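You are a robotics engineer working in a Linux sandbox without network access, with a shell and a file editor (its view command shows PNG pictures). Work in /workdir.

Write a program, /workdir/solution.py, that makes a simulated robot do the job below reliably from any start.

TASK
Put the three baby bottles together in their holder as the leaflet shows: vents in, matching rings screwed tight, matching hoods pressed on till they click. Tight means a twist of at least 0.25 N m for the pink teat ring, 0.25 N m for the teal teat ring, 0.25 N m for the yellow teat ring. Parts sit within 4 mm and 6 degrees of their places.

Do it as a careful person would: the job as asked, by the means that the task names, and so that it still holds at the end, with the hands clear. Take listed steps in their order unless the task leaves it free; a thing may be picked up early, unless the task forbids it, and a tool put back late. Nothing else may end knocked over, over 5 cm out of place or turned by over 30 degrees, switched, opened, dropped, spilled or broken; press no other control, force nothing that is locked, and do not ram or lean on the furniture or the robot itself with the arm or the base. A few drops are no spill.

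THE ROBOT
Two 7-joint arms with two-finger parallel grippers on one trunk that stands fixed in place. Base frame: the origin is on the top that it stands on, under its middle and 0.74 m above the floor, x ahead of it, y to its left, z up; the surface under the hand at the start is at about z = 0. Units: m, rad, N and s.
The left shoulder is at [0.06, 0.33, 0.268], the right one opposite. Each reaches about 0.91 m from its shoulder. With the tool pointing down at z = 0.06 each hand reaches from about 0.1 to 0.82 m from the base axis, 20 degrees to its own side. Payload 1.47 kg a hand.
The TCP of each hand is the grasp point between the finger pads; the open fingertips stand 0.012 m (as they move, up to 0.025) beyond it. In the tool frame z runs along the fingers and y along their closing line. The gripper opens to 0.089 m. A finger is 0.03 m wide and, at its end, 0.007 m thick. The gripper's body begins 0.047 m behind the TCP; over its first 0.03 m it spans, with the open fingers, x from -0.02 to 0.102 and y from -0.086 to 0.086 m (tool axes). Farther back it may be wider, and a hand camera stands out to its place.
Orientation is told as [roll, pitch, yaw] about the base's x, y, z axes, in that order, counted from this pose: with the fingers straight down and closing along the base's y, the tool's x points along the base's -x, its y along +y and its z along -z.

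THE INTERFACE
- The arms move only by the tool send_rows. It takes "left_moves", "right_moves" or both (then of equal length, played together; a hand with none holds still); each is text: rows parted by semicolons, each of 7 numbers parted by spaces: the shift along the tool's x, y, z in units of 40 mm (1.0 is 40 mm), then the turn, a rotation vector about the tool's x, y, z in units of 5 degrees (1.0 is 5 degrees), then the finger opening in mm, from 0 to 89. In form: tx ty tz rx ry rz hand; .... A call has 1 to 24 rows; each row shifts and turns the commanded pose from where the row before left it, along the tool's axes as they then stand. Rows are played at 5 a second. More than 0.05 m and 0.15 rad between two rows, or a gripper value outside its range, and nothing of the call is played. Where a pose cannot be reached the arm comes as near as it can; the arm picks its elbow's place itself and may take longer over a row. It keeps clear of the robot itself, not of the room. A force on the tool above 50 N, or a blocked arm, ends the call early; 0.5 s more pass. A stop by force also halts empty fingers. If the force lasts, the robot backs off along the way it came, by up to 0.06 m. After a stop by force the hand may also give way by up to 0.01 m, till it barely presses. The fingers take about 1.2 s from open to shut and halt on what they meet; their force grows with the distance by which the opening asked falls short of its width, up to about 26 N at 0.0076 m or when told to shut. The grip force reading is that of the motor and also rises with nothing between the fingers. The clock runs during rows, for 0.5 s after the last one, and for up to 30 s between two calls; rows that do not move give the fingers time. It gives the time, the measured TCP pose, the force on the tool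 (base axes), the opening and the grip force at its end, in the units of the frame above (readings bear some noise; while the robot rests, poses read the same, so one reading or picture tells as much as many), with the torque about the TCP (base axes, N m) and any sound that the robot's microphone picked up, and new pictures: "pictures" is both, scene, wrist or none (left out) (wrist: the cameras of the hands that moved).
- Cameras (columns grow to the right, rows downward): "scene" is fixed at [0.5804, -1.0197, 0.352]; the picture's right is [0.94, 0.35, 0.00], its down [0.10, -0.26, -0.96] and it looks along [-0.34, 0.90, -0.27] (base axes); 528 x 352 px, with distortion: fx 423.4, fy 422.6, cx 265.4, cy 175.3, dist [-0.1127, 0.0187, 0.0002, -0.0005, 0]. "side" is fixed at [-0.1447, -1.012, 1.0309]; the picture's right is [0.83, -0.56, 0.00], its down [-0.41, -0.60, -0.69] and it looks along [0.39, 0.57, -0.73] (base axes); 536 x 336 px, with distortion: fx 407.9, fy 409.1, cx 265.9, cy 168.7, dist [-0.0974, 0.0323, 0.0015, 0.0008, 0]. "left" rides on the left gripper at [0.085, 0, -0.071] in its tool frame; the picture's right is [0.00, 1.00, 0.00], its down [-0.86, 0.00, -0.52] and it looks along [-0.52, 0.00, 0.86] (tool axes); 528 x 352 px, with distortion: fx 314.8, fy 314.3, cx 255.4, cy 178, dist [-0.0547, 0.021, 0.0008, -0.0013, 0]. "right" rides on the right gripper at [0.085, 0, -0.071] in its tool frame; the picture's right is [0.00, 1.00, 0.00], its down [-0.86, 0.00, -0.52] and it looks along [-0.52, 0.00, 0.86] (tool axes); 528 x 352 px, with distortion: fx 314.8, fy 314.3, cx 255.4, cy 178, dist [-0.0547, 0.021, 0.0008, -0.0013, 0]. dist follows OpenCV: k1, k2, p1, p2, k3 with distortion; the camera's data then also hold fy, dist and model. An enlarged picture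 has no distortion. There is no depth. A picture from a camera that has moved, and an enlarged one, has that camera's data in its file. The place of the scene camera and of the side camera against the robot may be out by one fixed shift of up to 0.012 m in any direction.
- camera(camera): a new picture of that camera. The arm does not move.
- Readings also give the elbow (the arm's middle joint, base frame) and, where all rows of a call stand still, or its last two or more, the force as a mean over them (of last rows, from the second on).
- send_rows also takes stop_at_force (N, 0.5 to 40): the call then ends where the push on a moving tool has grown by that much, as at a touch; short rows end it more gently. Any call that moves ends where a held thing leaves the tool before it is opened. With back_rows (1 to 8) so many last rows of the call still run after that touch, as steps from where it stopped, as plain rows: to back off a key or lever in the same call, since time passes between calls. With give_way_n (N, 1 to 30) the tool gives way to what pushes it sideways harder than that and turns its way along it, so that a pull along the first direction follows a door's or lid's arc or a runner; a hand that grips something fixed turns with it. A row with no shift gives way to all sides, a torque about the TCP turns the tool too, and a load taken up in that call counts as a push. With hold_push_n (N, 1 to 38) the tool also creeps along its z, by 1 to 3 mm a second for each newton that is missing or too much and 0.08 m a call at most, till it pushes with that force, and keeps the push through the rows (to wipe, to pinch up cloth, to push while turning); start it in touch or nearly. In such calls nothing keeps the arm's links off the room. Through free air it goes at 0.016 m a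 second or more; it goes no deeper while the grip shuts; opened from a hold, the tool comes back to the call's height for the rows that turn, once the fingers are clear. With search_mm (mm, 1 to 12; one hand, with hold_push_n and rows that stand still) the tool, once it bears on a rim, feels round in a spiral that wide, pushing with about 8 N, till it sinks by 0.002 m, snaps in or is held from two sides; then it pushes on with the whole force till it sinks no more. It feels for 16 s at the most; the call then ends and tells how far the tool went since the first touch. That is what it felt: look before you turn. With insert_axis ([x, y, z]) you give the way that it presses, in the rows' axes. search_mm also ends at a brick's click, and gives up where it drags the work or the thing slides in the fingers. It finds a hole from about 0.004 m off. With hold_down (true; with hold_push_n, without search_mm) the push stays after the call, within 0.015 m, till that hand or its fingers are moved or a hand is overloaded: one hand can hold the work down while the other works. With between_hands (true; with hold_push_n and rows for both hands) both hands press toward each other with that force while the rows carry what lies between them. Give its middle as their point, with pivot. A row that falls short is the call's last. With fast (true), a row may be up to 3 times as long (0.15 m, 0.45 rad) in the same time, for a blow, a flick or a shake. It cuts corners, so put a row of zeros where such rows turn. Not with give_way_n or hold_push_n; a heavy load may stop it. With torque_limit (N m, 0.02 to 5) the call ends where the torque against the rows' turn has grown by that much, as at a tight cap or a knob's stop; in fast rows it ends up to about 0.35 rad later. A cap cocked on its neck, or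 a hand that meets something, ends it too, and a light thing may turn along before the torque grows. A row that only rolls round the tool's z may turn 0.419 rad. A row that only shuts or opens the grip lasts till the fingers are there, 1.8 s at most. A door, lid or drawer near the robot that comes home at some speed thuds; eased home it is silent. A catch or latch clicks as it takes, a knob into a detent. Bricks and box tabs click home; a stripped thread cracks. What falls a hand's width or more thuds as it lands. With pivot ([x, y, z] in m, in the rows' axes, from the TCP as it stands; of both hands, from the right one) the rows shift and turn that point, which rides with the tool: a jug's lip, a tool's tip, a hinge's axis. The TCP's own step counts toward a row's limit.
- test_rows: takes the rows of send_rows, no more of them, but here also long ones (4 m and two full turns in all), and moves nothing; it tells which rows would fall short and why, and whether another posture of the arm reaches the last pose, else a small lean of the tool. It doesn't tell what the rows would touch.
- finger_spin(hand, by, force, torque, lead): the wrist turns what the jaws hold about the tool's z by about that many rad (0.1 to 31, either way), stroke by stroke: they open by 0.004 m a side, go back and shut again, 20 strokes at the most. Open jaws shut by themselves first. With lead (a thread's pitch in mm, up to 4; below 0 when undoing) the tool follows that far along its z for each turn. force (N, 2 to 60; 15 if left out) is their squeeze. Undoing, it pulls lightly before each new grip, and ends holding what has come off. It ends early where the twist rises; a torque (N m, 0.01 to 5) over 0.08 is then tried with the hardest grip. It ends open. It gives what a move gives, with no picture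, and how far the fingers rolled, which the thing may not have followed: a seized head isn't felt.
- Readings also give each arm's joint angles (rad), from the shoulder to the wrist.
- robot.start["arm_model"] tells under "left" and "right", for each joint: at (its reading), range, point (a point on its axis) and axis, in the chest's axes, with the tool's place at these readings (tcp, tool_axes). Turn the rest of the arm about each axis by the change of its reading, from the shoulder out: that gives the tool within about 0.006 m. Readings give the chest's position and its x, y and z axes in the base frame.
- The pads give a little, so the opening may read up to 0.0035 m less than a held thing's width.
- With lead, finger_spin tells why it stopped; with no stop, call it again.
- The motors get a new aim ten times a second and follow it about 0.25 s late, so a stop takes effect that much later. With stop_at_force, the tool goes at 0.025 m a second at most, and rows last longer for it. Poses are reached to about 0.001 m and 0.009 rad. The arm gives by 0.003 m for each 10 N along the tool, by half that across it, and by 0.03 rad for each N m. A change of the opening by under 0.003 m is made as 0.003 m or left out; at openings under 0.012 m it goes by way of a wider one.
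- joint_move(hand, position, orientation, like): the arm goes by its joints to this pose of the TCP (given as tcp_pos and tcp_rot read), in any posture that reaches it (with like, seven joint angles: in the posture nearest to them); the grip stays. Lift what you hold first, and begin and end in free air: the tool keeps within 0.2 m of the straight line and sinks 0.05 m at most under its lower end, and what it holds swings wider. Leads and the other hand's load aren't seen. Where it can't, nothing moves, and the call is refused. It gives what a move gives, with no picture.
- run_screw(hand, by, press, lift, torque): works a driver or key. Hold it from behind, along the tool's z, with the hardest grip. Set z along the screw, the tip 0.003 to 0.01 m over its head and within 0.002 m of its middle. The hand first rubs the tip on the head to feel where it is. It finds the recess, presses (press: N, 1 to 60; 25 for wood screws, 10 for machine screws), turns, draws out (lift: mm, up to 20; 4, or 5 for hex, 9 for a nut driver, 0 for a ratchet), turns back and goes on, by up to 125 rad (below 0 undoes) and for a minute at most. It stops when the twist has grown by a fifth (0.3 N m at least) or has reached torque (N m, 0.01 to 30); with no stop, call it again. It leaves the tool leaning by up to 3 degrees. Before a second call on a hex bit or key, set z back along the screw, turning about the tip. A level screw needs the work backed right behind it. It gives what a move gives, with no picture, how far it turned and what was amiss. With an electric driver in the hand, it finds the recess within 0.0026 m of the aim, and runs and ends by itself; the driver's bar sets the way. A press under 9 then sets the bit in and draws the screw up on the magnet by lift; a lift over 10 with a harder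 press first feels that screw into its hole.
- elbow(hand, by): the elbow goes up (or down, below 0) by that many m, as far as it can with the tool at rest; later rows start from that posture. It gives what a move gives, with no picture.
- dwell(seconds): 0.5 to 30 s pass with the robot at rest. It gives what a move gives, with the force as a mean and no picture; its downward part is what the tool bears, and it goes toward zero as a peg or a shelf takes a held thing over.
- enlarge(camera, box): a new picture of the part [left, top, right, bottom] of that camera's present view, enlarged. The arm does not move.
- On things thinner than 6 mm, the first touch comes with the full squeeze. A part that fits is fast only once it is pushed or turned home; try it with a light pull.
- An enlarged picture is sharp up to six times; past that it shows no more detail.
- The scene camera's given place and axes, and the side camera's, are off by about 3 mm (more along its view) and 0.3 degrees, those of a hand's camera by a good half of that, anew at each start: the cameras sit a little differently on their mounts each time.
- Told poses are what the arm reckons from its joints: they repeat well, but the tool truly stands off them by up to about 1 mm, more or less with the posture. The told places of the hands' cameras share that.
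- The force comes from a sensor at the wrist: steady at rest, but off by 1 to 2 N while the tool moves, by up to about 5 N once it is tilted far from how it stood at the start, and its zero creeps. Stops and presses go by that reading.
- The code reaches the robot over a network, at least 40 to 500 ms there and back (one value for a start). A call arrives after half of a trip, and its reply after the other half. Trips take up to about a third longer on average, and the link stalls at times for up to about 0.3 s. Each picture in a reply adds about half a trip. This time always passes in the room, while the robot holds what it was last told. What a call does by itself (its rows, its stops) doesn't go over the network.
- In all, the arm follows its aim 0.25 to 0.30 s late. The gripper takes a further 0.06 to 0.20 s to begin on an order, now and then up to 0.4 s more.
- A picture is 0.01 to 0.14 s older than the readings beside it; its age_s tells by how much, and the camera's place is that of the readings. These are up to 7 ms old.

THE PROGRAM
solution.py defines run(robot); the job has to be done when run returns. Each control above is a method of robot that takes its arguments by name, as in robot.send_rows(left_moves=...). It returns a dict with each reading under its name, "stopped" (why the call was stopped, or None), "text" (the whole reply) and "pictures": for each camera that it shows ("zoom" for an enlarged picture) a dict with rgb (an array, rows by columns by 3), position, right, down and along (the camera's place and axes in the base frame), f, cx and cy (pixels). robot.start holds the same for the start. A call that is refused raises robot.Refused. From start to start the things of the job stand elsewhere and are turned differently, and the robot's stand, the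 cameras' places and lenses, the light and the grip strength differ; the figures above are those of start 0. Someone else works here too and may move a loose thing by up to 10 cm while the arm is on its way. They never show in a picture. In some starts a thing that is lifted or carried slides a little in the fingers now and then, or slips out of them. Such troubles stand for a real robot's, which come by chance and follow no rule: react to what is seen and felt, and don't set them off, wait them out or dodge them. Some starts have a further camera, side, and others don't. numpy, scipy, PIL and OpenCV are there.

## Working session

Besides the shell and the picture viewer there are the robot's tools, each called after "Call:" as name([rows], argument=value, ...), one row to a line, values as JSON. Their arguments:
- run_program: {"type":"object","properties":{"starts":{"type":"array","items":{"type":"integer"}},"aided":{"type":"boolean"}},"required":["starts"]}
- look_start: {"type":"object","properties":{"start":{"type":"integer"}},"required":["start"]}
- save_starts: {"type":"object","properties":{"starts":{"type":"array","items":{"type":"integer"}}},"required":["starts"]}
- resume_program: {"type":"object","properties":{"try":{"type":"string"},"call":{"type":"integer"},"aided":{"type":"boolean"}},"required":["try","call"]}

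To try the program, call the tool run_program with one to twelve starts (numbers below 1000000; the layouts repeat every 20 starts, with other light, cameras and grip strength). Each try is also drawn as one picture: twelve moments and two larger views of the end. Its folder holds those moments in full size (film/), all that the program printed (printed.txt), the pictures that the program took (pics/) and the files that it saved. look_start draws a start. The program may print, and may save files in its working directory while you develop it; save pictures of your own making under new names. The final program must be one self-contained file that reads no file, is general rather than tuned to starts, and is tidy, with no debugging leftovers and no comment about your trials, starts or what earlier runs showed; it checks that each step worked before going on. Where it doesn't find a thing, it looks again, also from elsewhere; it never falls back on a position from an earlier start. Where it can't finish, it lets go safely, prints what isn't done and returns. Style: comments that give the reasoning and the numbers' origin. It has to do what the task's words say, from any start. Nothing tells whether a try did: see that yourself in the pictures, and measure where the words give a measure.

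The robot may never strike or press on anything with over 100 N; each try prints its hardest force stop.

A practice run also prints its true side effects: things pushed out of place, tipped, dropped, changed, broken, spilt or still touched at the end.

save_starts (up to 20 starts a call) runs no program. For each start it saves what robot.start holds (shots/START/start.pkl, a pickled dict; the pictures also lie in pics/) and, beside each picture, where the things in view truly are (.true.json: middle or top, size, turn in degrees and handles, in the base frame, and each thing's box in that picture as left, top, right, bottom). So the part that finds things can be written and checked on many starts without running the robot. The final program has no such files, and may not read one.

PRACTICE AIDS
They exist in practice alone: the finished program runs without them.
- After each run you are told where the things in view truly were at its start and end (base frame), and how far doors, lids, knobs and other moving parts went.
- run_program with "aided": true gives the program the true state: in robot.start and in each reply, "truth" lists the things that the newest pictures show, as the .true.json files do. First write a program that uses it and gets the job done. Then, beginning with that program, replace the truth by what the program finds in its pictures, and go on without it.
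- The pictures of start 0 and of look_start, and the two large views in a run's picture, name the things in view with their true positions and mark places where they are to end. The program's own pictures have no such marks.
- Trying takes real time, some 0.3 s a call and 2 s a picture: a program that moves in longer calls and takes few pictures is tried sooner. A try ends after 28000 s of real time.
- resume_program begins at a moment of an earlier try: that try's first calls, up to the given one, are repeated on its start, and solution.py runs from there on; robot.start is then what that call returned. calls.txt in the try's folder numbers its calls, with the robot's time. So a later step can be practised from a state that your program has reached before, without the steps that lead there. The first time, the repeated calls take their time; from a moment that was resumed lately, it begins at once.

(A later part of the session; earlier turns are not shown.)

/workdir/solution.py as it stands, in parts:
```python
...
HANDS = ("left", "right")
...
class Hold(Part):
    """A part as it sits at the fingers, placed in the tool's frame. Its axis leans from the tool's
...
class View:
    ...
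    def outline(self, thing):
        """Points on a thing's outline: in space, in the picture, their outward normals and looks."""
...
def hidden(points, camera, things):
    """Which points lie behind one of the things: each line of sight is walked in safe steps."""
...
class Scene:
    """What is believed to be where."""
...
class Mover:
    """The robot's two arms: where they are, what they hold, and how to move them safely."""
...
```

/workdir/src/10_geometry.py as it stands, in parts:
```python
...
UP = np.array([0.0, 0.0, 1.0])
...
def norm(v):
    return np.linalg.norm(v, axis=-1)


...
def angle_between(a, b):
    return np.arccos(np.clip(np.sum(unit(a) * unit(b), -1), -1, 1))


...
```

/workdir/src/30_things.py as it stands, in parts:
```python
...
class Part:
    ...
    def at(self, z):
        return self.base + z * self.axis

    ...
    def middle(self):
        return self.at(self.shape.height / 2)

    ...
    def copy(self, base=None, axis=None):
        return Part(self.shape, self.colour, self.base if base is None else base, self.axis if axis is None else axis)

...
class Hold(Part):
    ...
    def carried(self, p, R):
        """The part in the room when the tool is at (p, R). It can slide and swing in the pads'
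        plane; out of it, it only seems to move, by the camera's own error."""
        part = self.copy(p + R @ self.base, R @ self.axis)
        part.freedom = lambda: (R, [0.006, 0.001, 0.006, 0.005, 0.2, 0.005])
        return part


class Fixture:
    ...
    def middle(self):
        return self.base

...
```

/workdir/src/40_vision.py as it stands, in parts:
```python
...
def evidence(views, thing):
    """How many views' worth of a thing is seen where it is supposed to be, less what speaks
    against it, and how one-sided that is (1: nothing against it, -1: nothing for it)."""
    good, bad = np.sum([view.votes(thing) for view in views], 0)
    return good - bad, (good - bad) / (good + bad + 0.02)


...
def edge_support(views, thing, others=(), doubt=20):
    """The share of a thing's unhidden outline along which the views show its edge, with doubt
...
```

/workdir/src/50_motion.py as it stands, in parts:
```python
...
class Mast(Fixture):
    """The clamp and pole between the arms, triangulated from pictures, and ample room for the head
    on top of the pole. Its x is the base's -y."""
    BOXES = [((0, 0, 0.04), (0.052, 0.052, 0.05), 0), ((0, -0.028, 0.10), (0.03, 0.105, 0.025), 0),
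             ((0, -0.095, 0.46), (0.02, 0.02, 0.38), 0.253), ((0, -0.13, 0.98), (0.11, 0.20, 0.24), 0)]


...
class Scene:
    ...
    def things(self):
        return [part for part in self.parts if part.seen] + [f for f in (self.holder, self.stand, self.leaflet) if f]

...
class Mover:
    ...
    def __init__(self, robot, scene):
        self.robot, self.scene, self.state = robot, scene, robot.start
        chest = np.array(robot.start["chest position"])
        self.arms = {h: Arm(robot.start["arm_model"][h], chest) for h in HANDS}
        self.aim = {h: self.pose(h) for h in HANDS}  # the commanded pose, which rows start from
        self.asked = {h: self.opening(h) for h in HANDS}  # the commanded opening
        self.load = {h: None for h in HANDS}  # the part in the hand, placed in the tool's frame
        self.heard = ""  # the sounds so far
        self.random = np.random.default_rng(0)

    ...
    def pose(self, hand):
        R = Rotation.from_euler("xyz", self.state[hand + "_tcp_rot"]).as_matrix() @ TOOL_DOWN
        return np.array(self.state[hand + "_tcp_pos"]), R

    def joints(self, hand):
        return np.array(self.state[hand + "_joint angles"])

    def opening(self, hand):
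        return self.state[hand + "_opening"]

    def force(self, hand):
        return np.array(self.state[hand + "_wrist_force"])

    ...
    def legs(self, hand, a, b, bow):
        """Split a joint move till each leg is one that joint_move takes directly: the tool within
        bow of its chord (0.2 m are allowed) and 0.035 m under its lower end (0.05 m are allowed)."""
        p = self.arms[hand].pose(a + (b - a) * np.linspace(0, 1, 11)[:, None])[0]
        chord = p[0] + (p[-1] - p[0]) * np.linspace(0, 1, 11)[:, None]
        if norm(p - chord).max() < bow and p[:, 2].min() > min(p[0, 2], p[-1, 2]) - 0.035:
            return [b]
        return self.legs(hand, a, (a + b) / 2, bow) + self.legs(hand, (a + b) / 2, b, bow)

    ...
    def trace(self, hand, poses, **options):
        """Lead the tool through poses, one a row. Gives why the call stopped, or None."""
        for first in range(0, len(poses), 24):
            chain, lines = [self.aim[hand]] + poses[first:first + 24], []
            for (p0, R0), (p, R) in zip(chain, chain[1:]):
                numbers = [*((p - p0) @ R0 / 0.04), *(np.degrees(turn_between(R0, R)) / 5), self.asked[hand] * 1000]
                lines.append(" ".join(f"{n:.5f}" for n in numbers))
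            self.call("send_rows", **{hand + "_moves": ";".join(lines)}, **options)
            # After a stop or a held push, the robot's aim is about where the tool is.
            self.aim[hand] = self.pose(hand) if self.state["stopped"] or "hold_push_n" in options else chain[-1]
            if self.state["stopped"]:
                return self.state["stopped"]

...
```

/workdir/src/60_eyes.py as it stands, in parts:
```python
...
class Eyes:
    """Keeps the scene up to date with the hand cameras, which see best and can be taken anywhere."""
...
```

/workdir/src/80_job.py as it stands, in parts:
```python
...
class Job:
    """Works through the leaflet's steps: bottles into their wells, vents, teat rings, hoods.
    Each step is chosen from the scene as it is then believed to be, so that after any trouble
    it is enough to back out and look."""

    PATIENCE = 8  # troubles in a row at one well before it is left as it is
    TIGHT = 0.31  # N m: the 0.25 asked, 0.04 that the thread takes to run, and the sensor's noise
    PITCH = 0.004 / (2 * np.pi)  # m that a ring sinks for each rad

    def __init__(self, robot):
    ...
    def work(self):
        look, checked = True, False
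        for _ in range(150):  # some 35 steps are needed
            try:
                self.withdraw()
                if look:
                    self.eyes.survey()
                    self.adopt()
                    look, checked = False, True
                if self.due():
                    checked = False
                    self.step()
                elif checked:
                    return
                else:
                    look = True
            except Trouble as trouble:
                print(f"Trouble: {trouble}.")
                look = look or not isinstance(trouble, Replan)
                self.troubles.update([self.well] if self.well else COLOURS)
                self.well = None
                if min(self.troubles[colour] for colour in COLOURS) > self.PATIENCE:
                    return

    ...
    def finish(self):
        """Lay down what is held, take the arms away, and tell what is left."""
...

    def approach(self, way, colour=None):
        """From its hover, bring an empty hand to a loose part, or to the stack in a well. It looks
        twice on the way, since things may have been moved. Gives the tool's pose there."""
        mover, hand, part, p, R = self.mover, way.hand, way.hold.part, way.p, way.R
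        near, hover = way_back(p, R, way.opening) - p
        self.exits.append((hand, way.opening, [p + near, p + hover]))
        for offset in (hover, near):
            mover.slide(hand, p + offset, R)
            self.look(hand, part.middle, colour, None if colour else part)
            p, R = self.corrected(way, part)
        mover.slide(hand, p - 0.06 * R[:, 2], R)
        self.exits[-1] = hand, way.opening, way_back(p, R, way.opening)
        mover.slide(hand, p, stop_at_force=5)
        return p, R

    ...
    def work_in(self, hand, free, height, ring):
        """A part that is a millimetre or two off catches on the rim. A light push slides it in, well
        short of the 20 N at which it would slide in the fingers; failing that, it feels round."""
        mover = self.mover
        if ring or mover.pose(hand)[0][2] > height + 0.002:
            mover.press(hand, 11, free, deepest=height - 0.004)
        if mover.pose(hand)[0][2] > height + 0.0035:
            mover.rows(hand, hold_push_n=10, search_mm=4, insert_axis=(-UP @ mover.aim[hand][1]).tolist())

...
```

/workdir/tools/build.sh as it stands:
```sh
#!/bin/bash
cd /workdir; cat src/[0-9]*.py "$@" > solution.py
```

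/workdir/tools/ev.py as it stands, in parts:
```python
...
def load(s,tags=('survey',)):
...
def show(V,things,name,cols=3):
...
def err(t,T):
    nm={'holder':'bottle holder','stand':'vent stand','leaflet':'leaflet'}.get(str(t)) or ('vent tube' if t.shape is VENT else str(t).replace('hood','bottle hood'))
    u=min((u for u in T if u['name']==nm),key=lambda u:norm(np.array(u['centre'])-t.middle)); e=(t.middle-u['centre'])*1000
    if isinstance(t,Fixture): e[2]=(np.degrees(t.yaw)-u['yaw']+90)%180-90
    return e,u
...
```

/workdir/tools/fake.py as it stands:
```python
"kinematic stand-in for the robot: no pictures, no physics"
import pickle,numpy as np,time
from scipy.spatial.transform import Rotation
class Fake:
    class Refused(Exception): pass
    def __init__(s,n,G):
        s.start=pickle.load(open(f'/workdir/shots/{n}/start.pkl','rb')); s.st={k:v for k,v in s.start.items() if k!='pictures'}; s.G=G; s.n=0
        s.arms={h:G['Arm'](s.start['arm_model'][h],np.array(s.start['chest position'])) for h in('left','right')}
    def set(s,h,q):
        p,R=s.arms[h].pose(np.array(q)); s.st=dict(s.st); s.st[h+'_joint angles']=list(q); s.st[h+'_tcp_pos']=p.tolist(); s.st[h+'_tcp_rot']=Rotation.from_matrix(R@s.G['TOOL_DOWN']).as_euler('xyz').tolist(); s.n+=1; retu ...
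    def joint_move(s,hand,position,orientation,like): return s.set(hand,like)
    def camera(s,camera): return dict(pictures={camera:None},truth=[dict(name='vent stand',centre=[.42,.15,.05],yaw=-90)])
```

```bash
cd /workdir; cat > tools/x_log.py <<'E'


# ---- development logging (not part of the final program)
import time as _time, pickle as _pk, traceback as _tb, builtins as _bi
np.set_printoptions(precision=4,suppress=True,linewidth=220)
_L=open('log.txt','w'); _J={}; _N=Counter(); _T=[]
def _log(*a):
    m=_J.get('job'); _bi.print('%6.1f %5.0f #%d'%(m.mover.state['t'] if m else 0,_time.process_time(),_N['calls']),*a,file=_L,flush=True)
def print(*a):
    _log('PRINT',*a); _T.append(' '.join(map(str,a)))
    if str(a[0]).startswith('Trouble'):
        _N['tr']+=1; _log('   at',[f.name for f in _tb.extract_tb(__import__('sys').exc_info()[2])][1:])
        if _N['tr']<12 and _J.get('last'): _pk.dump(_J['last'],open('tr%02d.pkl'%_N['tr'],'wb'))
def _snap(sc): return dict(parts=[(p.base.copy(),p.axis.copy(),p.seen,p.resting,p.fast) for p in sc.parts],fix=[x and (x.base.copy(),x.yaw) for x in(sc.holder,sc.stand,sc.leaflet)],order=sc.holder and sc.holder.order,stacks={c:[sc.parts.index(p) for p in s] for c,s in sc.stacks.items()})
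_NAME={'bottle':'%s bottle','vent':'vent tube%.0s','teat ring':'%s teat ring','hood':'%s bottle hood'}
def _err(part,truth):
    T=[t for t in truth or() if t['name']==(_NAME[part.shape.name]%part.colour if isinstance(part,Part) else 'bottle holder')]
    if not T: return '?'
    if not isinstance(part,Part): return '%s dyaw %.1f'%(((part.base-T[0]['centre'])*1e3).round(1)[:2],(np.degrees(part.yaw)-T[0]['yaw']+90)%180-90)
    t=min(T,key=lambda t:norm(part.middle-t['centre'])); return '%s tilt %.0f/%.0f'%(((part.middle-t['centre'])*1e3).round(1),np.degrees(part.tilt),t['tilt'])
class _R:
    def __init__(s,r): s.r=r; s.start=r.start; s.Refused=r.Refused
    def __getattr__(s,n):
        def f(**a):
            _N['calls']+=1
            try: d=getattr(s.r,n)(**a)
            except s.Refused as e: _log('  REFUSED',n,str(e)[:150]); raise
            if n=='camera': _J['pic']=d; _N['pics']+=1
            elif n=='send_rows':
                h='left' if 'left_moves' in a else 'right'
                _log('    rows',h[0],a[h+'_moves'].count(';')+1,{k:v for k,v in a.items() if 'moves' not in k and k!='insert_axis'} or '',d[h+'_tcp_pos'],'F',d[h+'_wrist_force'],'Tz',d[h+'_torque'][2],'op',d[h+'_opening'],(d['stopped'] or '')[:140],d.get('heard') or '')
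            elif n=='joint_move':
                e=np.abs(np.array(d[a['hand']+'_joint angles'])-a['like']).max()
                if e>.3 or d['stopped'] or d.get('heard'): _log('    JM',a['hand'],'off %.2f'%e,d['stopped'],d.get('heard'))
            return d
        return f
def _wrap(cls,name,show):
    f=getattr(cls,name)
    def g(self,*a,**k):
        _log(name,show(self,*a,**k)); return f(self,*a,**k)
    setattr(cls,name,g)
def _w(w): return w and '%s %s lean %.0f cost %.1f at %s'%(w.hand,w.hold.part,np.degrees(w.hold.lean),w.cost,w.p)
for _n in('pick','push','put'): _wrap(Job,_n,lambda s,w,c=None:'%s %s'%(_w(w and w[0]),c or ''))
for _n in('screw','click'): _wrap(Job,_n,lambda s,p,st:st[-1])
_wrap(Job,'approach',lambda s,w,c=None:_w(w))
_survey=Eyes.survey
def _sv(self):
    _log('survey'); _J['views']=[]; pre=_snap(self.scene)
    try: _survey(self)
    finally:
        V,_J['views']=_J['views'],None; _N['sv']+=1; truth=[t for v in V for t in v['reply'].get('truth') or()]
        if 1<_N['sv']<5 or any(not p.seen for p in self.scene.parts) and _N['sv']<7: _pk.dump(dict(views=V,pre=pre,post=_snap(self.scene)),open('sv%02d.pkl'%_N['sv'],'wb'))
        _log('  surveyed',len(V),'unseen',[str(p) for p in self.scene.parts if not p.seen],{c:len(s) for c,s in self.scene.stacks.items()},self.scene.holder and self.scene.holder.order)
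        if truth: _log('  err',_err(self.scene.holder,truth),[_err(p,truth) for p in self.scene.parts if p.seen])
Eyes.survey=_sv
_view=Eyes.view
def _vw(self,hand,depth=2.0):
    h=self.mover.load[hand]; before=h and (h.base.copy(),h.axis.copy()); sn=_snap(self.scene)
    v=_view(self,hand,depth); _J['view']=v
    rec=dict(hand=hand,depth=depth,reply=_J['pic'],state={k:x for k,x in self.mover.state.items() if k!='pictures'},mounts={k:m.copy() for k,m in self.mounts.items()},scene=sn,load=h and (self.scene.parts.index(h.part),h.lean,h.z,h.width,*before))
    if _J.get('views') is not None: _J['views'].append(rec)
    else:
        _J['last']=rec
        if KEEP: _N['kept']+=1; _pk.dump(rec,open('v%03d.pkl'%_N['kept'],'wb'))
    if h: _log('   load',h.part,'moved',((h.at(h.z)-before[0]-h.z*before[1])*1e3).round(1),'%.1f deg'%np.degrees(angle_between(h.axis,before[1])),'err',_err(h.carried(*self.mover.pose(hand)),_J['pic'].get('truth')))
    return v
Eyes.view=_vw
_look=Job.look
def _lk(self,hand,point,colour=None,part=None):
    t=part or (self.scene.stacks[colour][-1] if colour and self.scene.stacks[colour] else self.scene.holder if colour else None); b=t and t.middle.copy()
    try: _look(self,hand,point,colour,part)
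    finally:
        v=_J['view']
        if t: _log('   look',_N['kept'],t,'moved',((t.middle-b)*1e3).round(1),'ev %.2f/%.2f'%evidence([v],t),'edge %.2f'%edge_support([v],t,self.scene.things()),'err',_err(t,_J['pic'].get('truth')))
Job.look=_lk
KEEP=False
def run(robot):
    if 'arm_model' not in robot.start: robot.start['arm_model']=MODEL0
    job=_J['job']=Job(_R(robot))
    try: job.work(); job.finish()
    except Exception: _log(_tb.format_exc()); _T.append(_tb.format_exc()[-600:])
    _bi.print('t=%.0f cpu=%.0f calls=%d pics=%d'%(job.mover.state['t'],_time.process_time(),_N['calls'],_N['pics']),' | '.join(x.replace('Trouble: ','')[:110] for x in _T)[-900:])
E
echo "KEEP=True" > /tmp/keep.py
cat > /tmp/lim.py <<'E'
Job.PATIENCE=2
E
tools/build.sh tools/x_log.py /tmp/keep.py /tmp/lim.py; python3 -c "import solution"; rm -f log.txt
```

```text
(no output)
```

Call:
run_program(starts=[0], aided=true)

```text
start 0: the program ran to its end; ended at 639 s after 378 calls; force stops 0; side effects: none; picture: runs/023_start0/film.png
truly, at the start (base frame, m): bottle holder middle [0.313, -0.167, 0.016], turned -88.0 degrees; pink bottle middle [0.358, 0.124, 0.059], turned 72.0 degrees; vent tube middle [0.555, 0.246, 0.013], turned -32.0 degrees; teal bottle middle [0.243, 0.066, 0.059], turned 41.0 degrees; vent tube middle [0.43, -0.093, 0.013], turned 143.0 degrees; yellow bottle middle [0.165, -0.072, 0.059], turned 65.0 degrees; vent tube middle [0.517, -0.163, 0.013], turned -169.0 degrees; pink teat ring middle [0.076, -0.432, 0.031], turned -81.0 degrees; pink bottle hood middle [0.411, -0.531, 0.026], turned 150.0 degrees; teal teat ring middle [0.446, -0.421, 0.031], turned 90.0 degrees; teal bottle hood middle [0.169, -0.407, 0.026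], turned -88.0 degrees; yellow teat ring middle [0.133, -0.169, 0.031], turned -109.0 degrees; yellow bottle hood middle [0.25, -0.503, 0.026], turned 56.0 degrees; vent stand middle [0.457, 0.115, 0.052], turned -88.0 degrees; leaflet middle [0.666, -0.167, 0.133], turned -90.0 degrees
truly, at the end (base frame, m): bottle holder middle [0.313, -0.167, 0.016], turned -88.0 degrees; pink bottle middle [0.309, -0.081, 0.067], turned 57.0 degrees; vent tube middle [0.555, 0.246, 0.013], turned -32.0 degrees; teal bottle middle [0.314, -0.168, 0.067], turned 42.0 degrees; vent tube middle [0.222, 0.09, 0.013], turned 105.0 degrees; yellow bottle middle [0.317, -0.254, 0.067], turned 66.0 degrees; vent tube middle [0.517, -0.163, 0.013], turned -169.0 degrees; pink teat ring middle [0.076, -0.432, 0.031], turned -81.0 degrees; pink bottle hood middle [0.411, -0.531, 0.026], turned 150.0 degrees; teal teat ring middle [0.446, -0.421, 0.031], turned 90.0 degrees; teal bottle hood middle [0.169, -0.407, 0.026], turned -88.0 degrees; yellow teat ring middle [0.133, -0.169, 0.031], turned -109.0 degrees; yellow bottle hood middle [0.25, -0.503, 0.026], turned 56.0 degrees
t=639 cpu=35 calls=378 pics=132 the teal bottle is not in its place. | the yellow bottle is not in its place. | a part for the yellow bottle is missing. | a part for the teal bottle is missing. | the pink bottle is not in its place. | the left arm was stopped: stopped (left hand): the held thing left the tool; the commanded pose is now the mea | the blue vent has slipped out. | Not done: pink: vent in, teat ring screwed tight, hood clicked on; teal: bottle in its well, vent in, teat rin
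```

```bash
cd /workdir; ls runs/023_start0 | head -50 | tr '\n' ' '; grep -v "    rows" runs/023_start0/log.txt | cut -c1-260 | head -90
```

```text
calls.txt film film.png log.txt pics printed.txt solution.py sv02.pkl sv03.pkl sv04.pkl sv05.pkl sv06.pkl tr01.pkl tr02.pkl tr03.pkl tr04.pkl tr05.pkl tr06.pkl tr07.pkl v001.pkl v002.pkl v003.pkl v004.pkl v005.pkl v006.pkl v007.pkl v008.pkl v009.pkl v010.pkl v011.pkl v012.pkl v013.pkl v014.pkl v015.pkl v016.pkl v017.pkl v018.pkl    0.0     0 #0 survey
  55.9    12 #25   surveyed 11 unseen [] {'pink': 0, 'teal': 0, 'yellow': 0} ['yellow', 'teal', 'pink']
  55.9    12 #25   err [0.2 0.1] dyaw 0.4 ['[ 0.5 -0.1 -0.2] tilt 0/0', '[0.5 0.2 0. ] tilt 0/0', '[ 0.6 -0.5 -0. ] tilt 0/0', '[-0.  -0.2 -0.5] tilt 79/79', '[ 0.3 -0.1 -0.8] tilt 80/79', '[ 0.2  0.1 -0.6] tilt 79/79', '[ 1.   0.9 -0.8] tilt 0/0', '[ 0.3 -0.2
  55.9    13 #25 pick left pink bottle lean 0 cost 0.1 at [0.3585 0.1239 0.0849] 
  67.3    13 #30 approach left pink bottle lean 0 cost 0.1 at [0.3585 0.1239 0.0849]
  68.0    13 #32    look 1 pink bottle moved [-0.  -0.1  0. ] ev 0.60/0.97 edge 0.72 err [ 0.5 -0.2 -0.2] tilt 0/0
  69.2    13 #34    look 2 pink bottle moved [-0.1 -0.1  0. ] ev 0.62/0.97 edge 0.75 err [ 0.3 -0.4 -0.1] tilt 0/0
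  77.1    13 #38 put left pink bottle lean 0 cost 0.0 at [ 0.3097 -0.0809  0.0931] pink
  79.6    13 #41    load pink bottle moved [-0.5  0.2 -1.4] 1.0 deg err [-0.4 -0.3  1.5] tilt 1/0
  79.6    13 #41    look 3 holder moved [-0.9  0.   0. ] ev 0.35/0.95 edge 0.73 err [-0.7  0.1] dyaw -0.3
  81.3    13 #43    load pink bottle moved [ 0.2 -0.1  2.6] 0.9 deg err [-0.4  0.2 -0.5] tilt 1/1
  81.3    13 #43    look 4 holder moved [0.3 0.1 0. ] ev 0.14/0.87 edge 0.70 err [-0.4  0.3] dyaw -0.1
  88.1    13 #49    look 5 pink bottle moved [-0.1 -0.9 -0. ] ev 0.53/0.93 edge 0.49 err [ 0.6 -0.7 -0. ] tilt 0/0
  88.1    14 #49 pick left teal bottle lean 0 cost 0.0 at [0.2435 0.0662 0.0852] 
  91.1    14 #51 approach left teal bottle lean 0 cost 0.0 at [0.2435 0.0662 0.0852]
  91.9    14 #53    look 6 teal bottle moved [-0.2  0.1  0. ] ev 0.49/0.79 edge 0.65 err [0.3 0.3 0.1] tilt 0/0
  93.0    14 #55    look 7 teal bottle moved [ 0.  -0.1  0. ] ev 0.51/0.80 edge 0.72 err [0.3 0.1 0.1] tilt 0/0
 100.8    15 #59 put left teal bottle lean 0 cost 0.1 at [ 0.3126 -0.1667  0.0931] teal
 103.9    15 #62    load teal bottle moved [-2.1 -0.1 -0.7] 2.0 deg err [-0.   0.4  1. ] tilt 2/0
 103.9    15 #62    look 8 holder moved [ 0.8 -0.9  0. ] ev 0.50/0.92 edge 0.77 err [ 0.5 -0.6] dyaw -0.0
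 105.8    15 #64    load teal bottle moved [1.2 0.2 1.8] 1.8 deg err [-0.  -0.2 -0.6] tilt 2/2
 105.8    15 #64    look 9 holder moved [-0.1 -0.   0. ] ev 0.38/0.91 edge 0.73 err [ 0.4 -0.6] dyaw 0.0
 112.7    15 #70    look 10 teal bottle moved [0. 0. 0.] ev 0.28/0.52 edge 0.35 err [-0.6  0.4  0. ] tilt 0/0
 112.7    15 #70 PRINT Trouble: the teal bottle is not in its place.
 112.7    15 #70    at ['step', 'deliver', 'g', 'put', '_lk', 'look']
 112.7    15 #70 survey
 157.8    18 #93   surveyed 10 unseen [] {'pink': 1, 'teal': 1, 'yellow': 0} ['yellow', 'teal', 'pink']
 157.8    18 #93   err [ 0.3 -0. ] dyaw 0.3 ['[ 1.  -0.6 -0. ] tilt 0/0', '[-0.3  0.   0. ] tilt 0/0', '[ 0.4 -0.5 -0.1] tilt 0/0', '[ 0.  -0.3 -0.6] tilt 80/79', '[ 0.2  0.  -1.2] tilt 80/79', '[ 0.3 -0.  -1.3] tilt 78/79', '[ 0.6  0.7 -0.8] tilt 0/0', '[ 0.2
 157.8    19 #93 pick left yellow bottle lean 0 cost 0.2 at [ 0.1654 -0.0725  0.085 ] 
 172.9    19 #98 approach left yellow bottle lean 0 cost 0.2 at [ 0.1654 -0.0725  0.085 ]
 174.6    19 #100    look 11 yellow bottle moved [-0.5 -0.2  0. ] ev 0.56/0.95 edge 0.64 err [-0.1 -0.7 -0. ] tilt 0/0
 175.7    19 #102    look 12 yellow bottle moved [-0.2 -0.1  0. ] ev 0.58/0.95 edge 0.69 err [-0.4 -0.7 -0. ] tilt 0/0
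 183.5    19 #106 put left yellow bottle lean 0 cost 0.1 at [ 0.3167 -0.253   0.0931] yellow
 186.5    19 #109    load yellow bottle moved [-0.8 -0.3  0.5] 0.3 deg err [-0.1  0.9 -0.3] tilt 0/0
 186.5    19 #109    look 13 holder moved [ 0.8 -0.6  0. ] ev 0.44/0.96 edge 0.78 err [ 1.  -0.6] dyaw 0.2
 188.3    19 #111    load yellow bottle moved [-0.4  0.1  0.8] 0.3 deg err [ 0.2  0.8 -0.9] tilt 1/0
 188.3    19 #111    look 14 holder moved [-0.2  0.1  0. ] ev 0.27/0.92 edge 0.74 err [ 0.9 -0.6] dyaw 0.3
 195.1    19 #117    look 15 yellow bottle moved [0. 0. 0.] ev 0.38/0.77 edge 0.27 err [0.4 0.5 0. ] tilt 0/0
 195.1    19 #117 PRINT Trouble: the yellow bottle is not in its place.
 195.1    19 #117    at ['step', 'deliver', 'g', 'put', '_lk', 'look']
 195.1    19 #117 survey
 320.9    24 #190   surveyed 30 unseen ['teal bottle', 'yellow bottle'] {'pink': 1, 'teal': 0, 'yellow': 0} ['yellow', 'teal', 'pink']
 320.9    24 #190   err [ 0.3 -0. ] dyaw 0.3 ['[ 0.9 -0.3 -0. ] tilt 0/0', '[ 0.  -0.1 -0.2] tilt 80/79', '[ 0.2  0.2 -1.1] tilt 79/79', '[ 0.4 -0.  -1. ] tilt 78/79', '[ 0.6  0.6 -0.8] tilt 0/0', '[ 0.1 -0.  -0.8] tilt 0/0', '[-0.1  0.5 -0.9] tilt 0/0', '[-0.
 320.9    24 #190 PRINT Trouble: a part for the yellow bottle is missing.
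 320.9    24 #190    at ['step']
 320.9    24 #190 survey
 414.4    27 #245     JM left off 1.21 None None
 447.4    28 #265     JM right off 0.75 None None
 451.5    28 #267   surveyed 30 unseen ['teal bottle', 'yellow bottle'] {'pink': 1, 'teal': 0, 'yellow': 0} ['yellow', 'teal', 'pink']
 451.5    28 #267   err [ 0.5 -0. ] dyaw 0.3 ['[ 1.  -0.4 -0. ] tilt 0/0', '[ 0.1 -0.1 -0.1] tilt 80/79', '[ 0.2  0.2 -0.9] tilt 79/79', '[ 0.3  0.1 -0.7] tilt 78/79', '[ 0.6  0.6 -0.8] tilt 0/0', '[ 0.2  0.2 -0.8] tilt 0/0', '[ 0.1  0.4 -1. ] tilt 0/0', '[-0.
 451.5    28 #267 PRINT Trouble: a part for the teal bottle is missing.
 451.5    28 #267    at ['step']
 451.5    28 #267 survey
 577.5    32 #340   REFUSED joint_move it found no way there; nothing moved
 577.5    32 #341     JM right off 1.40 None None
 583.9    32 #344   surveyed 30 unseen ['teal bottle', 'yellow bottle'] {'pink': 1, 'teal': 0, 'yellow': 0} ['yellow', 'teal', 'pink']
 583.9    32 #344   err [ 0.3 -0.1] dyaw 0.3 ['[ 0.9 -0.5 -0. ] tilt 0/0', '[-0.  -0.1 -0.2] tilt 80/79', '[ 0.1  0.  -1.1] tilt 79/79', '[ 0.3  0.2 -0.8] tilt 78/79', '[ 0.3  0.7 -0.8] tilt 0/0', '[ 0.  -0.1 -0.8] tilt 0/0', '[ 0.1  0.4 -0.9] tilt 0/0', '[-1.
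 583.9    34 #344 pick left blue vent lean 72 cost 0.4 at [ 0.462  -0.0567  0.0351] 
 598.3    34 #349 approach left blue vent lean 72 cost 0.4 at [ 0.462  -0.0567  0.0351]
 599.9    34 #351    look 16 blue vent moved [-0.  -1.  -0.3] ev 0.99/0.97 edge 0.82 err [-0.1 -1.1 -0.6] tilt 78/79
 601.3    34 #353    look 17 blue vent moved [-0.3  0.  -0.6] ev 0.96/0.95 edge 0.84 err [-0.4 -1.1 -1.1] tilt 79/79
 609.0    35 #357 put left blue vent lean 72 cost 1.8 at [ 0.3093 -0.0675  0.1508] pink
 611.9    35 #359   REFUSED joint_move it found no way there; nothing moved
 611.9    35 #360   REFUSED joint_move it found no way there; nothing moved
 615.9    35 #364    load blue vent moved [-2.  -0.9  4.4] 1.1 deg err [ 1.1 -3.9 -4.2] tilt 1/1
 615.9    35 #364    look 18 pink bottle moved [0. 0. 0.] ev 0.00/0.00 edge 0.00 err [ 0.9 -0.5 -0. ] tilt 0/0
 615.9    35 #364 PRINT Trouble: the pink bottle is not in its place.
 615.9    35 #364    at ['step', 'deliver', 'g', 'put', '_lk', 'look']
 616.9    35 #365 survey
 616.9    35 #366   REFUSED joint_move it found no way there; nothing moved
 623.5    35 #371    load blue vent moved [ 6.4  0.4 -7.5] 13.1 deg err [ 1.3 -0.8 12.8] tilt 75/62
 628.0    35 #373    load blue vent moved [-4.4  1.8  3.6] 13.5 deg err [-1.1 -1.3 -1.8] tilt 70/70
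 631.7    35 #375    load blue vent moved [ 2.8  0.  -2.6] 10.1 deg err [ 1.1 -2.6  9.2] tilt 67/57
 631.7    35 #376     JM left off 0.08 stopped (left hand): the held thing left the tool; the commanded pose is now the measured one thud
 634.1    35 #376   surveyed 3 unseen ['teal bottle', 'yellow bottle', 'blue vent'] {'pink': 1, 'teal': 0, 'yellow': 0} ['yellow', 'teal', 'pink']
 634.1    35 #376   err [ 0.3 -0.1] dyaw 0.3 ['[ 0.9 -0.5 -0. ] tilt 0/0', '[ 0.1  0.  -1.1] tilt 79/79', '[ 0.3  0.2 -0.8] tilt 78/79', '[ 0.3  0.7 -0.8] tilt 0/0', '[ 0.  -0.1 -0.8] tilt 0/0', '[ 0.1  0.4 -0.9] tilt 0/0', '[-1.   0.5 -0.5] tilt 0/0', '[ 0.2 
 634.1    35 #376 PRINT Trouble: the left arm was stopped: stopped (left hand): the held thing left the tool; the commanded pose is now the measured one.
 634.1    35 #376    at ['_sv', 'survey', 'look_from', '<genexpr>', 'travel', '<genexpr>', 'leg']
 634.1    35 #376 PRINT Trouble: the blue vent has slipped out.
 634.1    35 #376    at ['withdraw', 'check_loads']
 638.8    35 #378 PRINT Not done: pink: vent in, teat ring screwed tight, hood clicked on; teal: bottle in its well, vent in, teat ring screwed tight, hood clicked on; yellow: bottle in its well, vent in, teat ring screwed tight, hood clicked on.
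```

View /workdir/runs/023_start0/film.png

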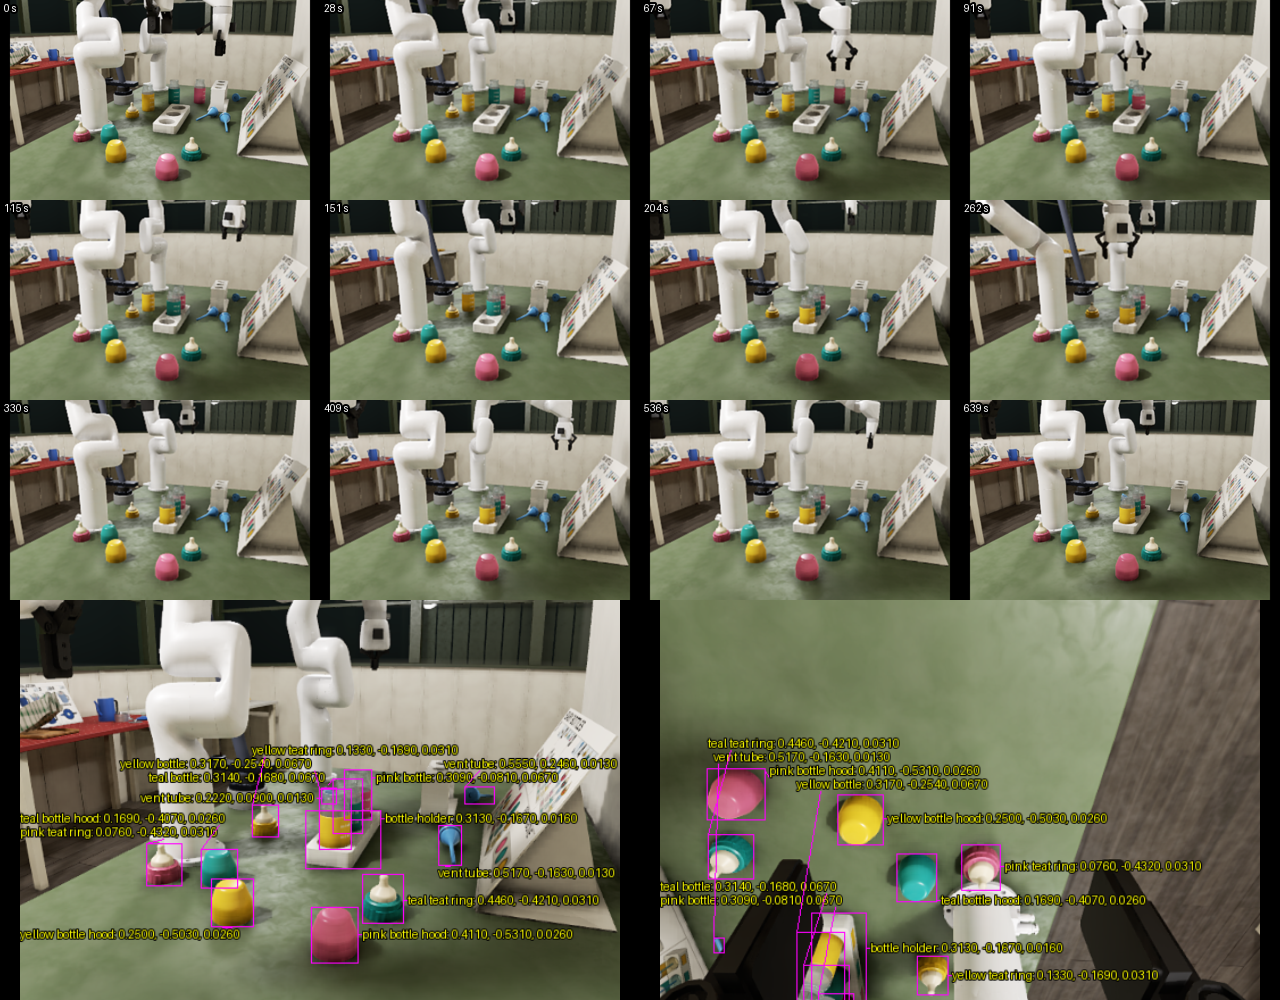

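```bash
cd /workdir; ls -ld --time-style=full-iso runs/0* | awk '{print $7,$9}' | cut -c1-8,19- | tr '\n' ' '; echo; ls -l --time-style=full-iso runs/023_start0/ | awk '{print $7,$9}' | cut -c1-8,19- | tr '\n' ' '; head -5 runs/023_start0/calls.txt | cut -c1-200
cat > tools/rv.py <<'E'
"rebuild a logged view: rv.load(file) -> eyes, view"
import sys,pickle; sys.path.insert(0,'/workdir/tools'); sys.path.insert(0,'/workdir')
import numpy as np, cv2, solution as S
from solution import *
from fake import Fake
np.set_printoptions(precision=4,suppress=True,linewidth=200)
def set_scene(sc,sn):
    for p,(b,a,s,r,f) in zip(sc.parts,sn['parts']): p.base,p.axis,p.seen,p.resting,p.fast=b.copy(),a.copy(),s,r,f
    sc.holder,sc.stand,sc.leaflet=[x and K(*x) for x,K in zip(sn['fix'],(Holder,Stand,Leaflet))]
    if sc.holder: sc.holder.order=sn['order']
    sc.stacks={c:[sc.parts[i] for i in s] for c,s in sn['stacks'].items()}
def start_of(f): return int(f.split('_start')[1].split('/')[0])
def make(f,rec):
    sc=Scene(); fk=Fake(start_of(f)%20,vars(S)); m=Mover(fk,sc); e=Eyes(m); set_scene(sc,rec['scene'])
    for h in HANDS: e.mounts[h][:]=rec['mounts'][h]
    return e
def view(e,rec):
    m=e.mover; m.state=rec['state']; m.robot.camera=lambda camera:rec['reply']; m.load={h:None for h in HANDS}
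    if rec['load']:
        i,lean,z,w,b,a=rec['load']; h=Hold(e.scene.parts[i],lean,z,0,0,w); h.base,h.axis=b.copy(),a.copy(); m.load[rec['hand']]=h
    return e.view(rec['hand'],rec['depth'])
def load(f):
    rec=pickle.load(open(f,'rb')); e=make(f,rec); return e,view(e,rec),rec
PAL=np.array([(0,0,0),(60,110,60),(200,200,200),(0,0,0),(0,0,0),(0,0,0),(255,100,160),(0,200,180),(255,210,0),(80,150,255)],np.uint8)
def draw(e,v,things=None,K=1,labels=True):
    im=cv2.resize(np.clip(v.image,0,255).astype(np.uint8),None,fx=K,fy=K,interpolation=cv2.INTER_CUBIC)
    held=[h.carried(*e.mover.pose(k)) for k,h in e.mover.load.items() if h]
    for t in (things or e.scene.things())+held:
        P,px,_,_=v.outline(t)
        hid=hidden(P,v.position,[o for o in e.scene.things() if o is not t]) if len(P) else []
        for (x,y),h in zip(px,hid): cv2.circle(im,(int((x+.5)*K),int((y+.5)*K)),0 if K==1 else 1,(90,90,255) if h else (255,0,0),-1)
    return np.hstack([im,cv2.resize(PAL[v.labels],None,fx=K,fy=K,interpolation=cv2.INTER_NEAREST)]) if labels else im
def save(ims,n,f='/workdir/out/rv.png'):
    while len(ims)%n: ims.append(ims[0]*0)
    cv2.imwrite(f,np.vstack([np.hstack(ims[i:i+n]) for i in range(0,len(ims),n)])[...,::-1])
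if __name__=='__main__':
    d=sys.argv[1]; save([draw(*load(f'{d}/{n}.pkl')[:2]) for n in sys.argv[2:]],2)
E
tools/build.sh; python3 tools/rv.py runs/023_start0 v004 v005 v010 v015 v017 v018
```

```text
14:56:21 runs/002_start0 14:59:21 runs/003_start0 15:02:38 runs/004_start0 15:05:26 runs/005_start0 15:07:59 runs/006_start0 15:13:33 runs/007_start0 15:17:56 runs/008_start0 15:21:07 runs/009_start0 15:30:37 runs/010_start0 15:30:43 runs/010_start1 15:30:15 runs/010_start10 15:31:19 runs/010_start11 15:30:42 runs/010_start2 15:30:39 runs/010_start3 15:31:19 runs/010_start4 15:30:29 runs/010_start5 15:30:17 runs/010_start6 15:30:18 runs/010_start7 15:31:13 runs/010_start8 15:31:14 runs/010_start9 15:33:12 runs/011_start12 15:33:29 runs/011_start13 15:33:30 runs/011_start14 15:33:08 runs/011_start15 15:33:07 runs/011_start16 15:33:32 runs/011_start17 15:33:19 runs/011_start18 15:33:35 runs/011_start19 15:37:41 runs/012_start0 15:38:54 runs/013_start0 15:40:09 runs/014_start0 15:41:36 runs/015_start0 15:44:21 runs/016_start0 15:49:13 runs/017_start0 15:53:01 runs/018_start0 15:54:46 runs/019_start0 15:56:03 runs/020_start0 15:59:31 runs/021_start0 16:07:23 runs/022_start0 17:20:00 runs/023_start0 
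  00:00:00 calls.txt 17:20:00 film 00:00:00 film.png 17:19:08 log.txt 17:18:54 pics 17:19:08 printed.txt 16:59:35 solution.py 17:04:17 sv02.pkl 17:09:17 sv03.pkl 17:13:07 sv04.pkl 17:17:16 sv05.pkl 17:19:00 sv06.pkl 17:03:01 tr01.pkl 17:05:26 tr02.pkl 17:09:17 tr03.pkl 17:13:07 tr04.pkl 17:18:13 tr05.pkl 17:19:00 tr06.pkl 17:19:00 tr07.pkl 17:01:18 v001.pkl 17:01:21 v002.pkl 17:01:45 v003.pkl 17:01:51 v004.pkl 17:02:05 v005.pkl 17:02:13 v006.pkl 17:02:16 v007.pkl 17:02:41 v008.pkl 17:02:46 v009.pkl 17:03:01 v010.pkl 17:04:42 v011.pkl 17:04:45 v012.pkl 17:05:06 v013.pkl 17:05:11 v014.pkl 17:05:26 v015.pkl 17:17:40 v016.pkl 17:17:43 v017.pkl 17:18:13 v018.pkl 1 1.3 s joint_move
2 7.7 s joint_move
3 7.8 s camera
4 12.2 s joint_move
5 12.3 s camera
```

View /workdir/out/rv.png

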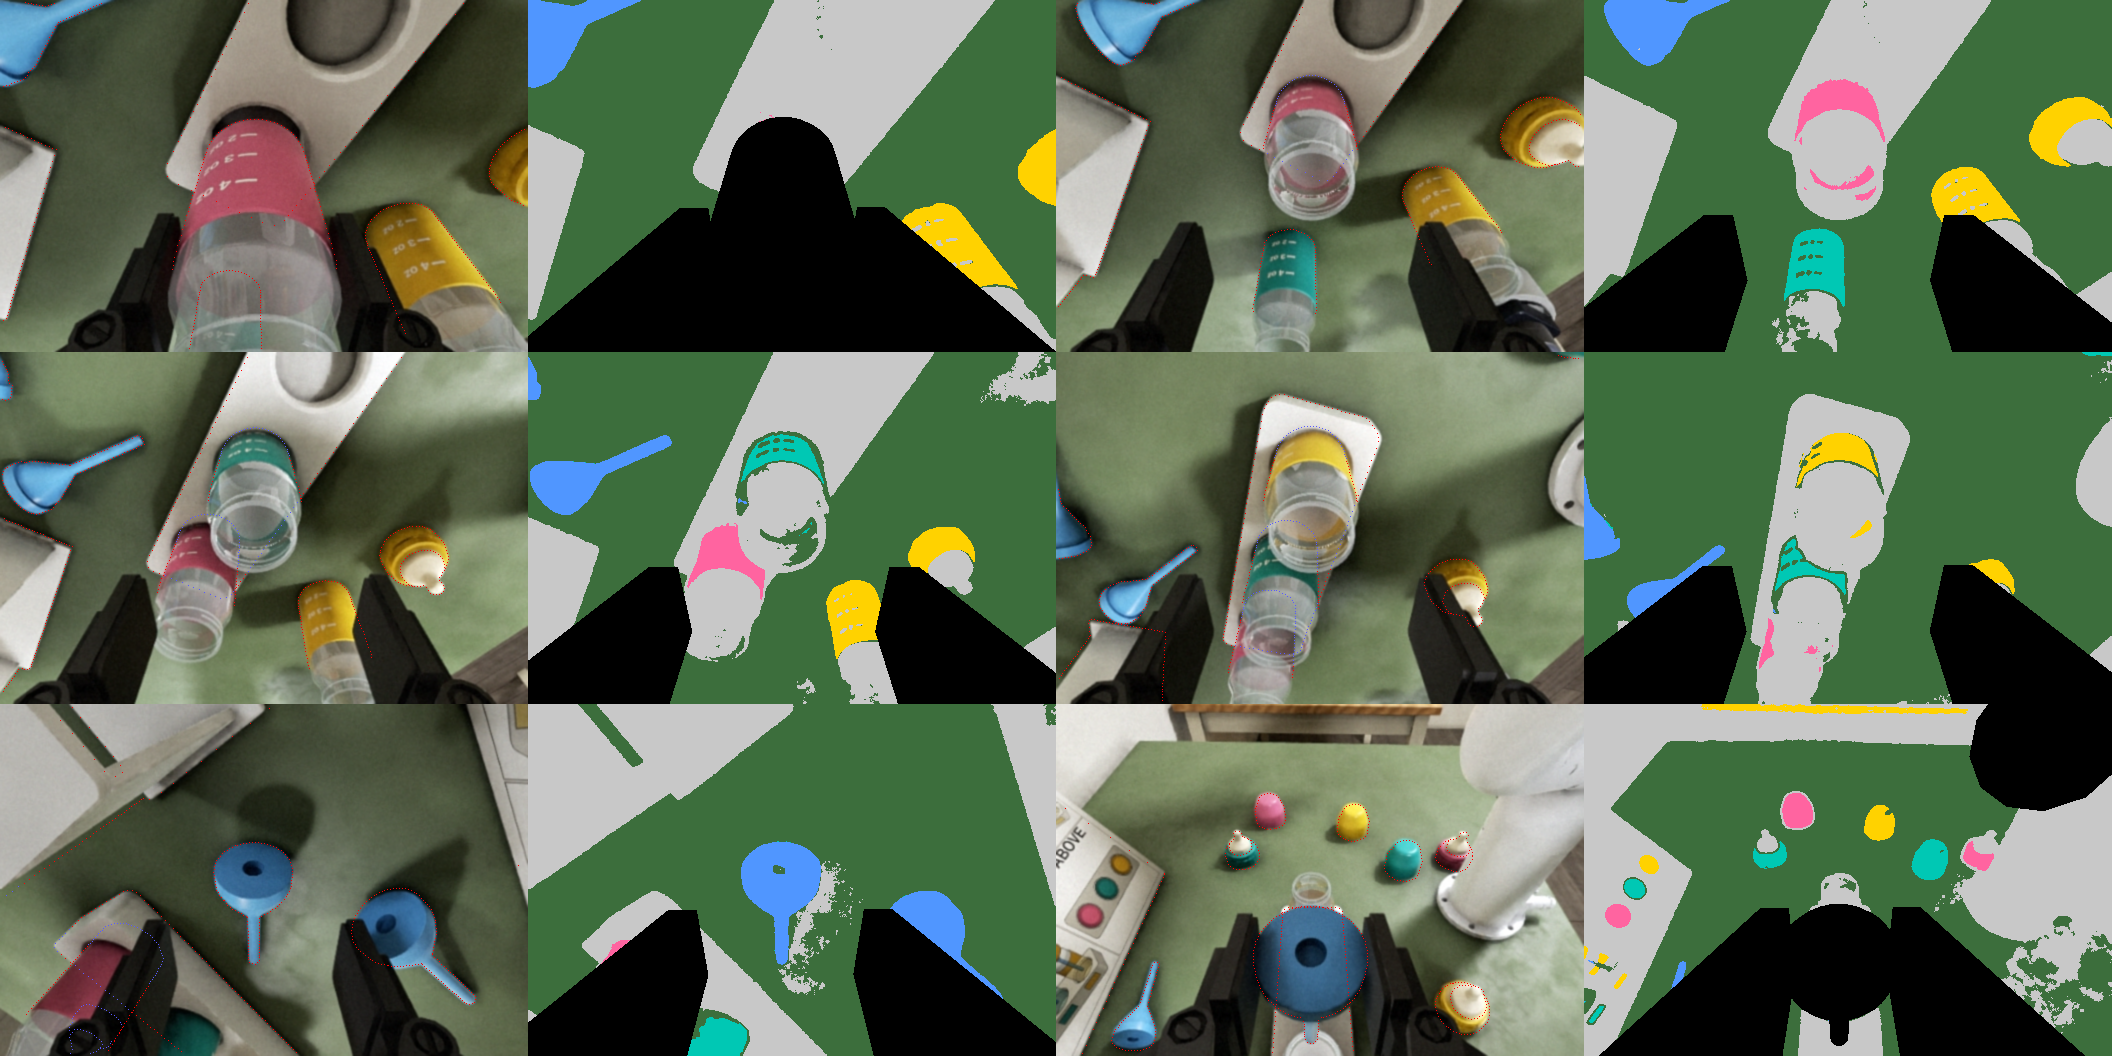

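```bash
cd /workdir; cat > /tmp/f.py <<'E'
import sys; sys.path.insert(0,'/workdir/tools')
from rv import *
d='runs/023_start0/'
recs=[pickle.load(open(d+'v018.pkl','rb'))]+pickle.load(open(d+'sv06.pkl','rb'))['views']
ims=[]
for r in recs:
    e=make(d,r); v=view(e,r); p,R=e.mover.pose(r['hand'])
    t=min((t for t in r['reply']['truth'] if t['name']=='vent tube'),key=lambda t:norm(p-t['centre']))
    print(r['state']['t'],(np.array(t['centre'])-p)@R,t['tilt'],t['yaw'],'op',r['state']['left_opening'],r['state']['left_grasp_force'],'nominal',r['load'][4]+.0515*r['load'][5], 'down',-UP@R)
    ims.append(draw(e,v,labels=False))
save(ims,4)
E
python3 /tmp/f.py; sed -n '/put left blue/,$p' runs/023_start0/log.txt | grep rows | cut -c1-200; sed -n '240,247p;262,266p;338,343p;357,378p' runs/023_start0/calls.txt | tr '\n' ';'
```

```text
615.9 [-0.0442  0.0001  0.0276] 1 -14.0 op 0.0403 24.8 nominal [-0.0447  0.      0.0292] down [-0.9499  0.      0.3125]
623.5 [-0.0437  0.0002  0.0274] 62 -98.0 op 0.0403 24.9 nominal [-0.0469 -0.0009  0.0327] down [-0.1928 -0.0039  0.9812]
628.0 [-0.0437 -0.0001  0.0273] 70 84.0 op 0.0403 24.7 nominal [-0.0425 -0.0005  0.0146] down [-0.056  -0.001   0.9984]
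631.7 [-0.0439  0.0002  0.028 ] 57 171.0 op 0.0403 24.8 nominal [-0.0449  0.0012  0.029 ] down [-0.2735  0.0019  0.9619]
 615.1    35 #363     rows l 1  [0.3096, -0.0676, 0.2946] F [-0.4, -0.2, -0.9] Tz 0.07 op 0.0403  
 615.9    35 #365     rows l 1  [0.3096, -0.0676, 0.2946] F [-0.2, -0.2, -0.9] Tz 0.04 op 0.0403  
240 407.8 s camera;241 409.3 s joint_move;242 411.4 s joint_move;243 411.5 s camera;244 414.4 s joint_move;245 416.6 s joint_move;246 418.8 s joint_move;247 418.9 s camera;262 444.5 s joint_move;263 444.6 s camera;264 447.4 s joint_move;265 449.3 s joint_move;266 451.5 s joint_move;338 574.7 s camera;339 577.5 s joint_move;340 580.6 s joint_move;341 582.3 s joint_move;342 583.9 s joint_move;343 584.0 s camera;357 611.9 s joint_move;358 613.6 s joint_move;359 615.1 s joint_move;360 615.9 s send_rows;361 615.9 s camera;362 616.9 s send_rows;363 618.5 s joint_move;364 620.3 s joint_move;365 621.9 s joint_move;366 623.5 s joint_move;367 623.5 s camera;368 628.0 s joint_move;369 628.0 s camera;370 631.7 s joint_move;371 631.8 s camera;372 634.1 s joint_move;373 636.1 s joint_move;374 638.8 s joint_move;
```

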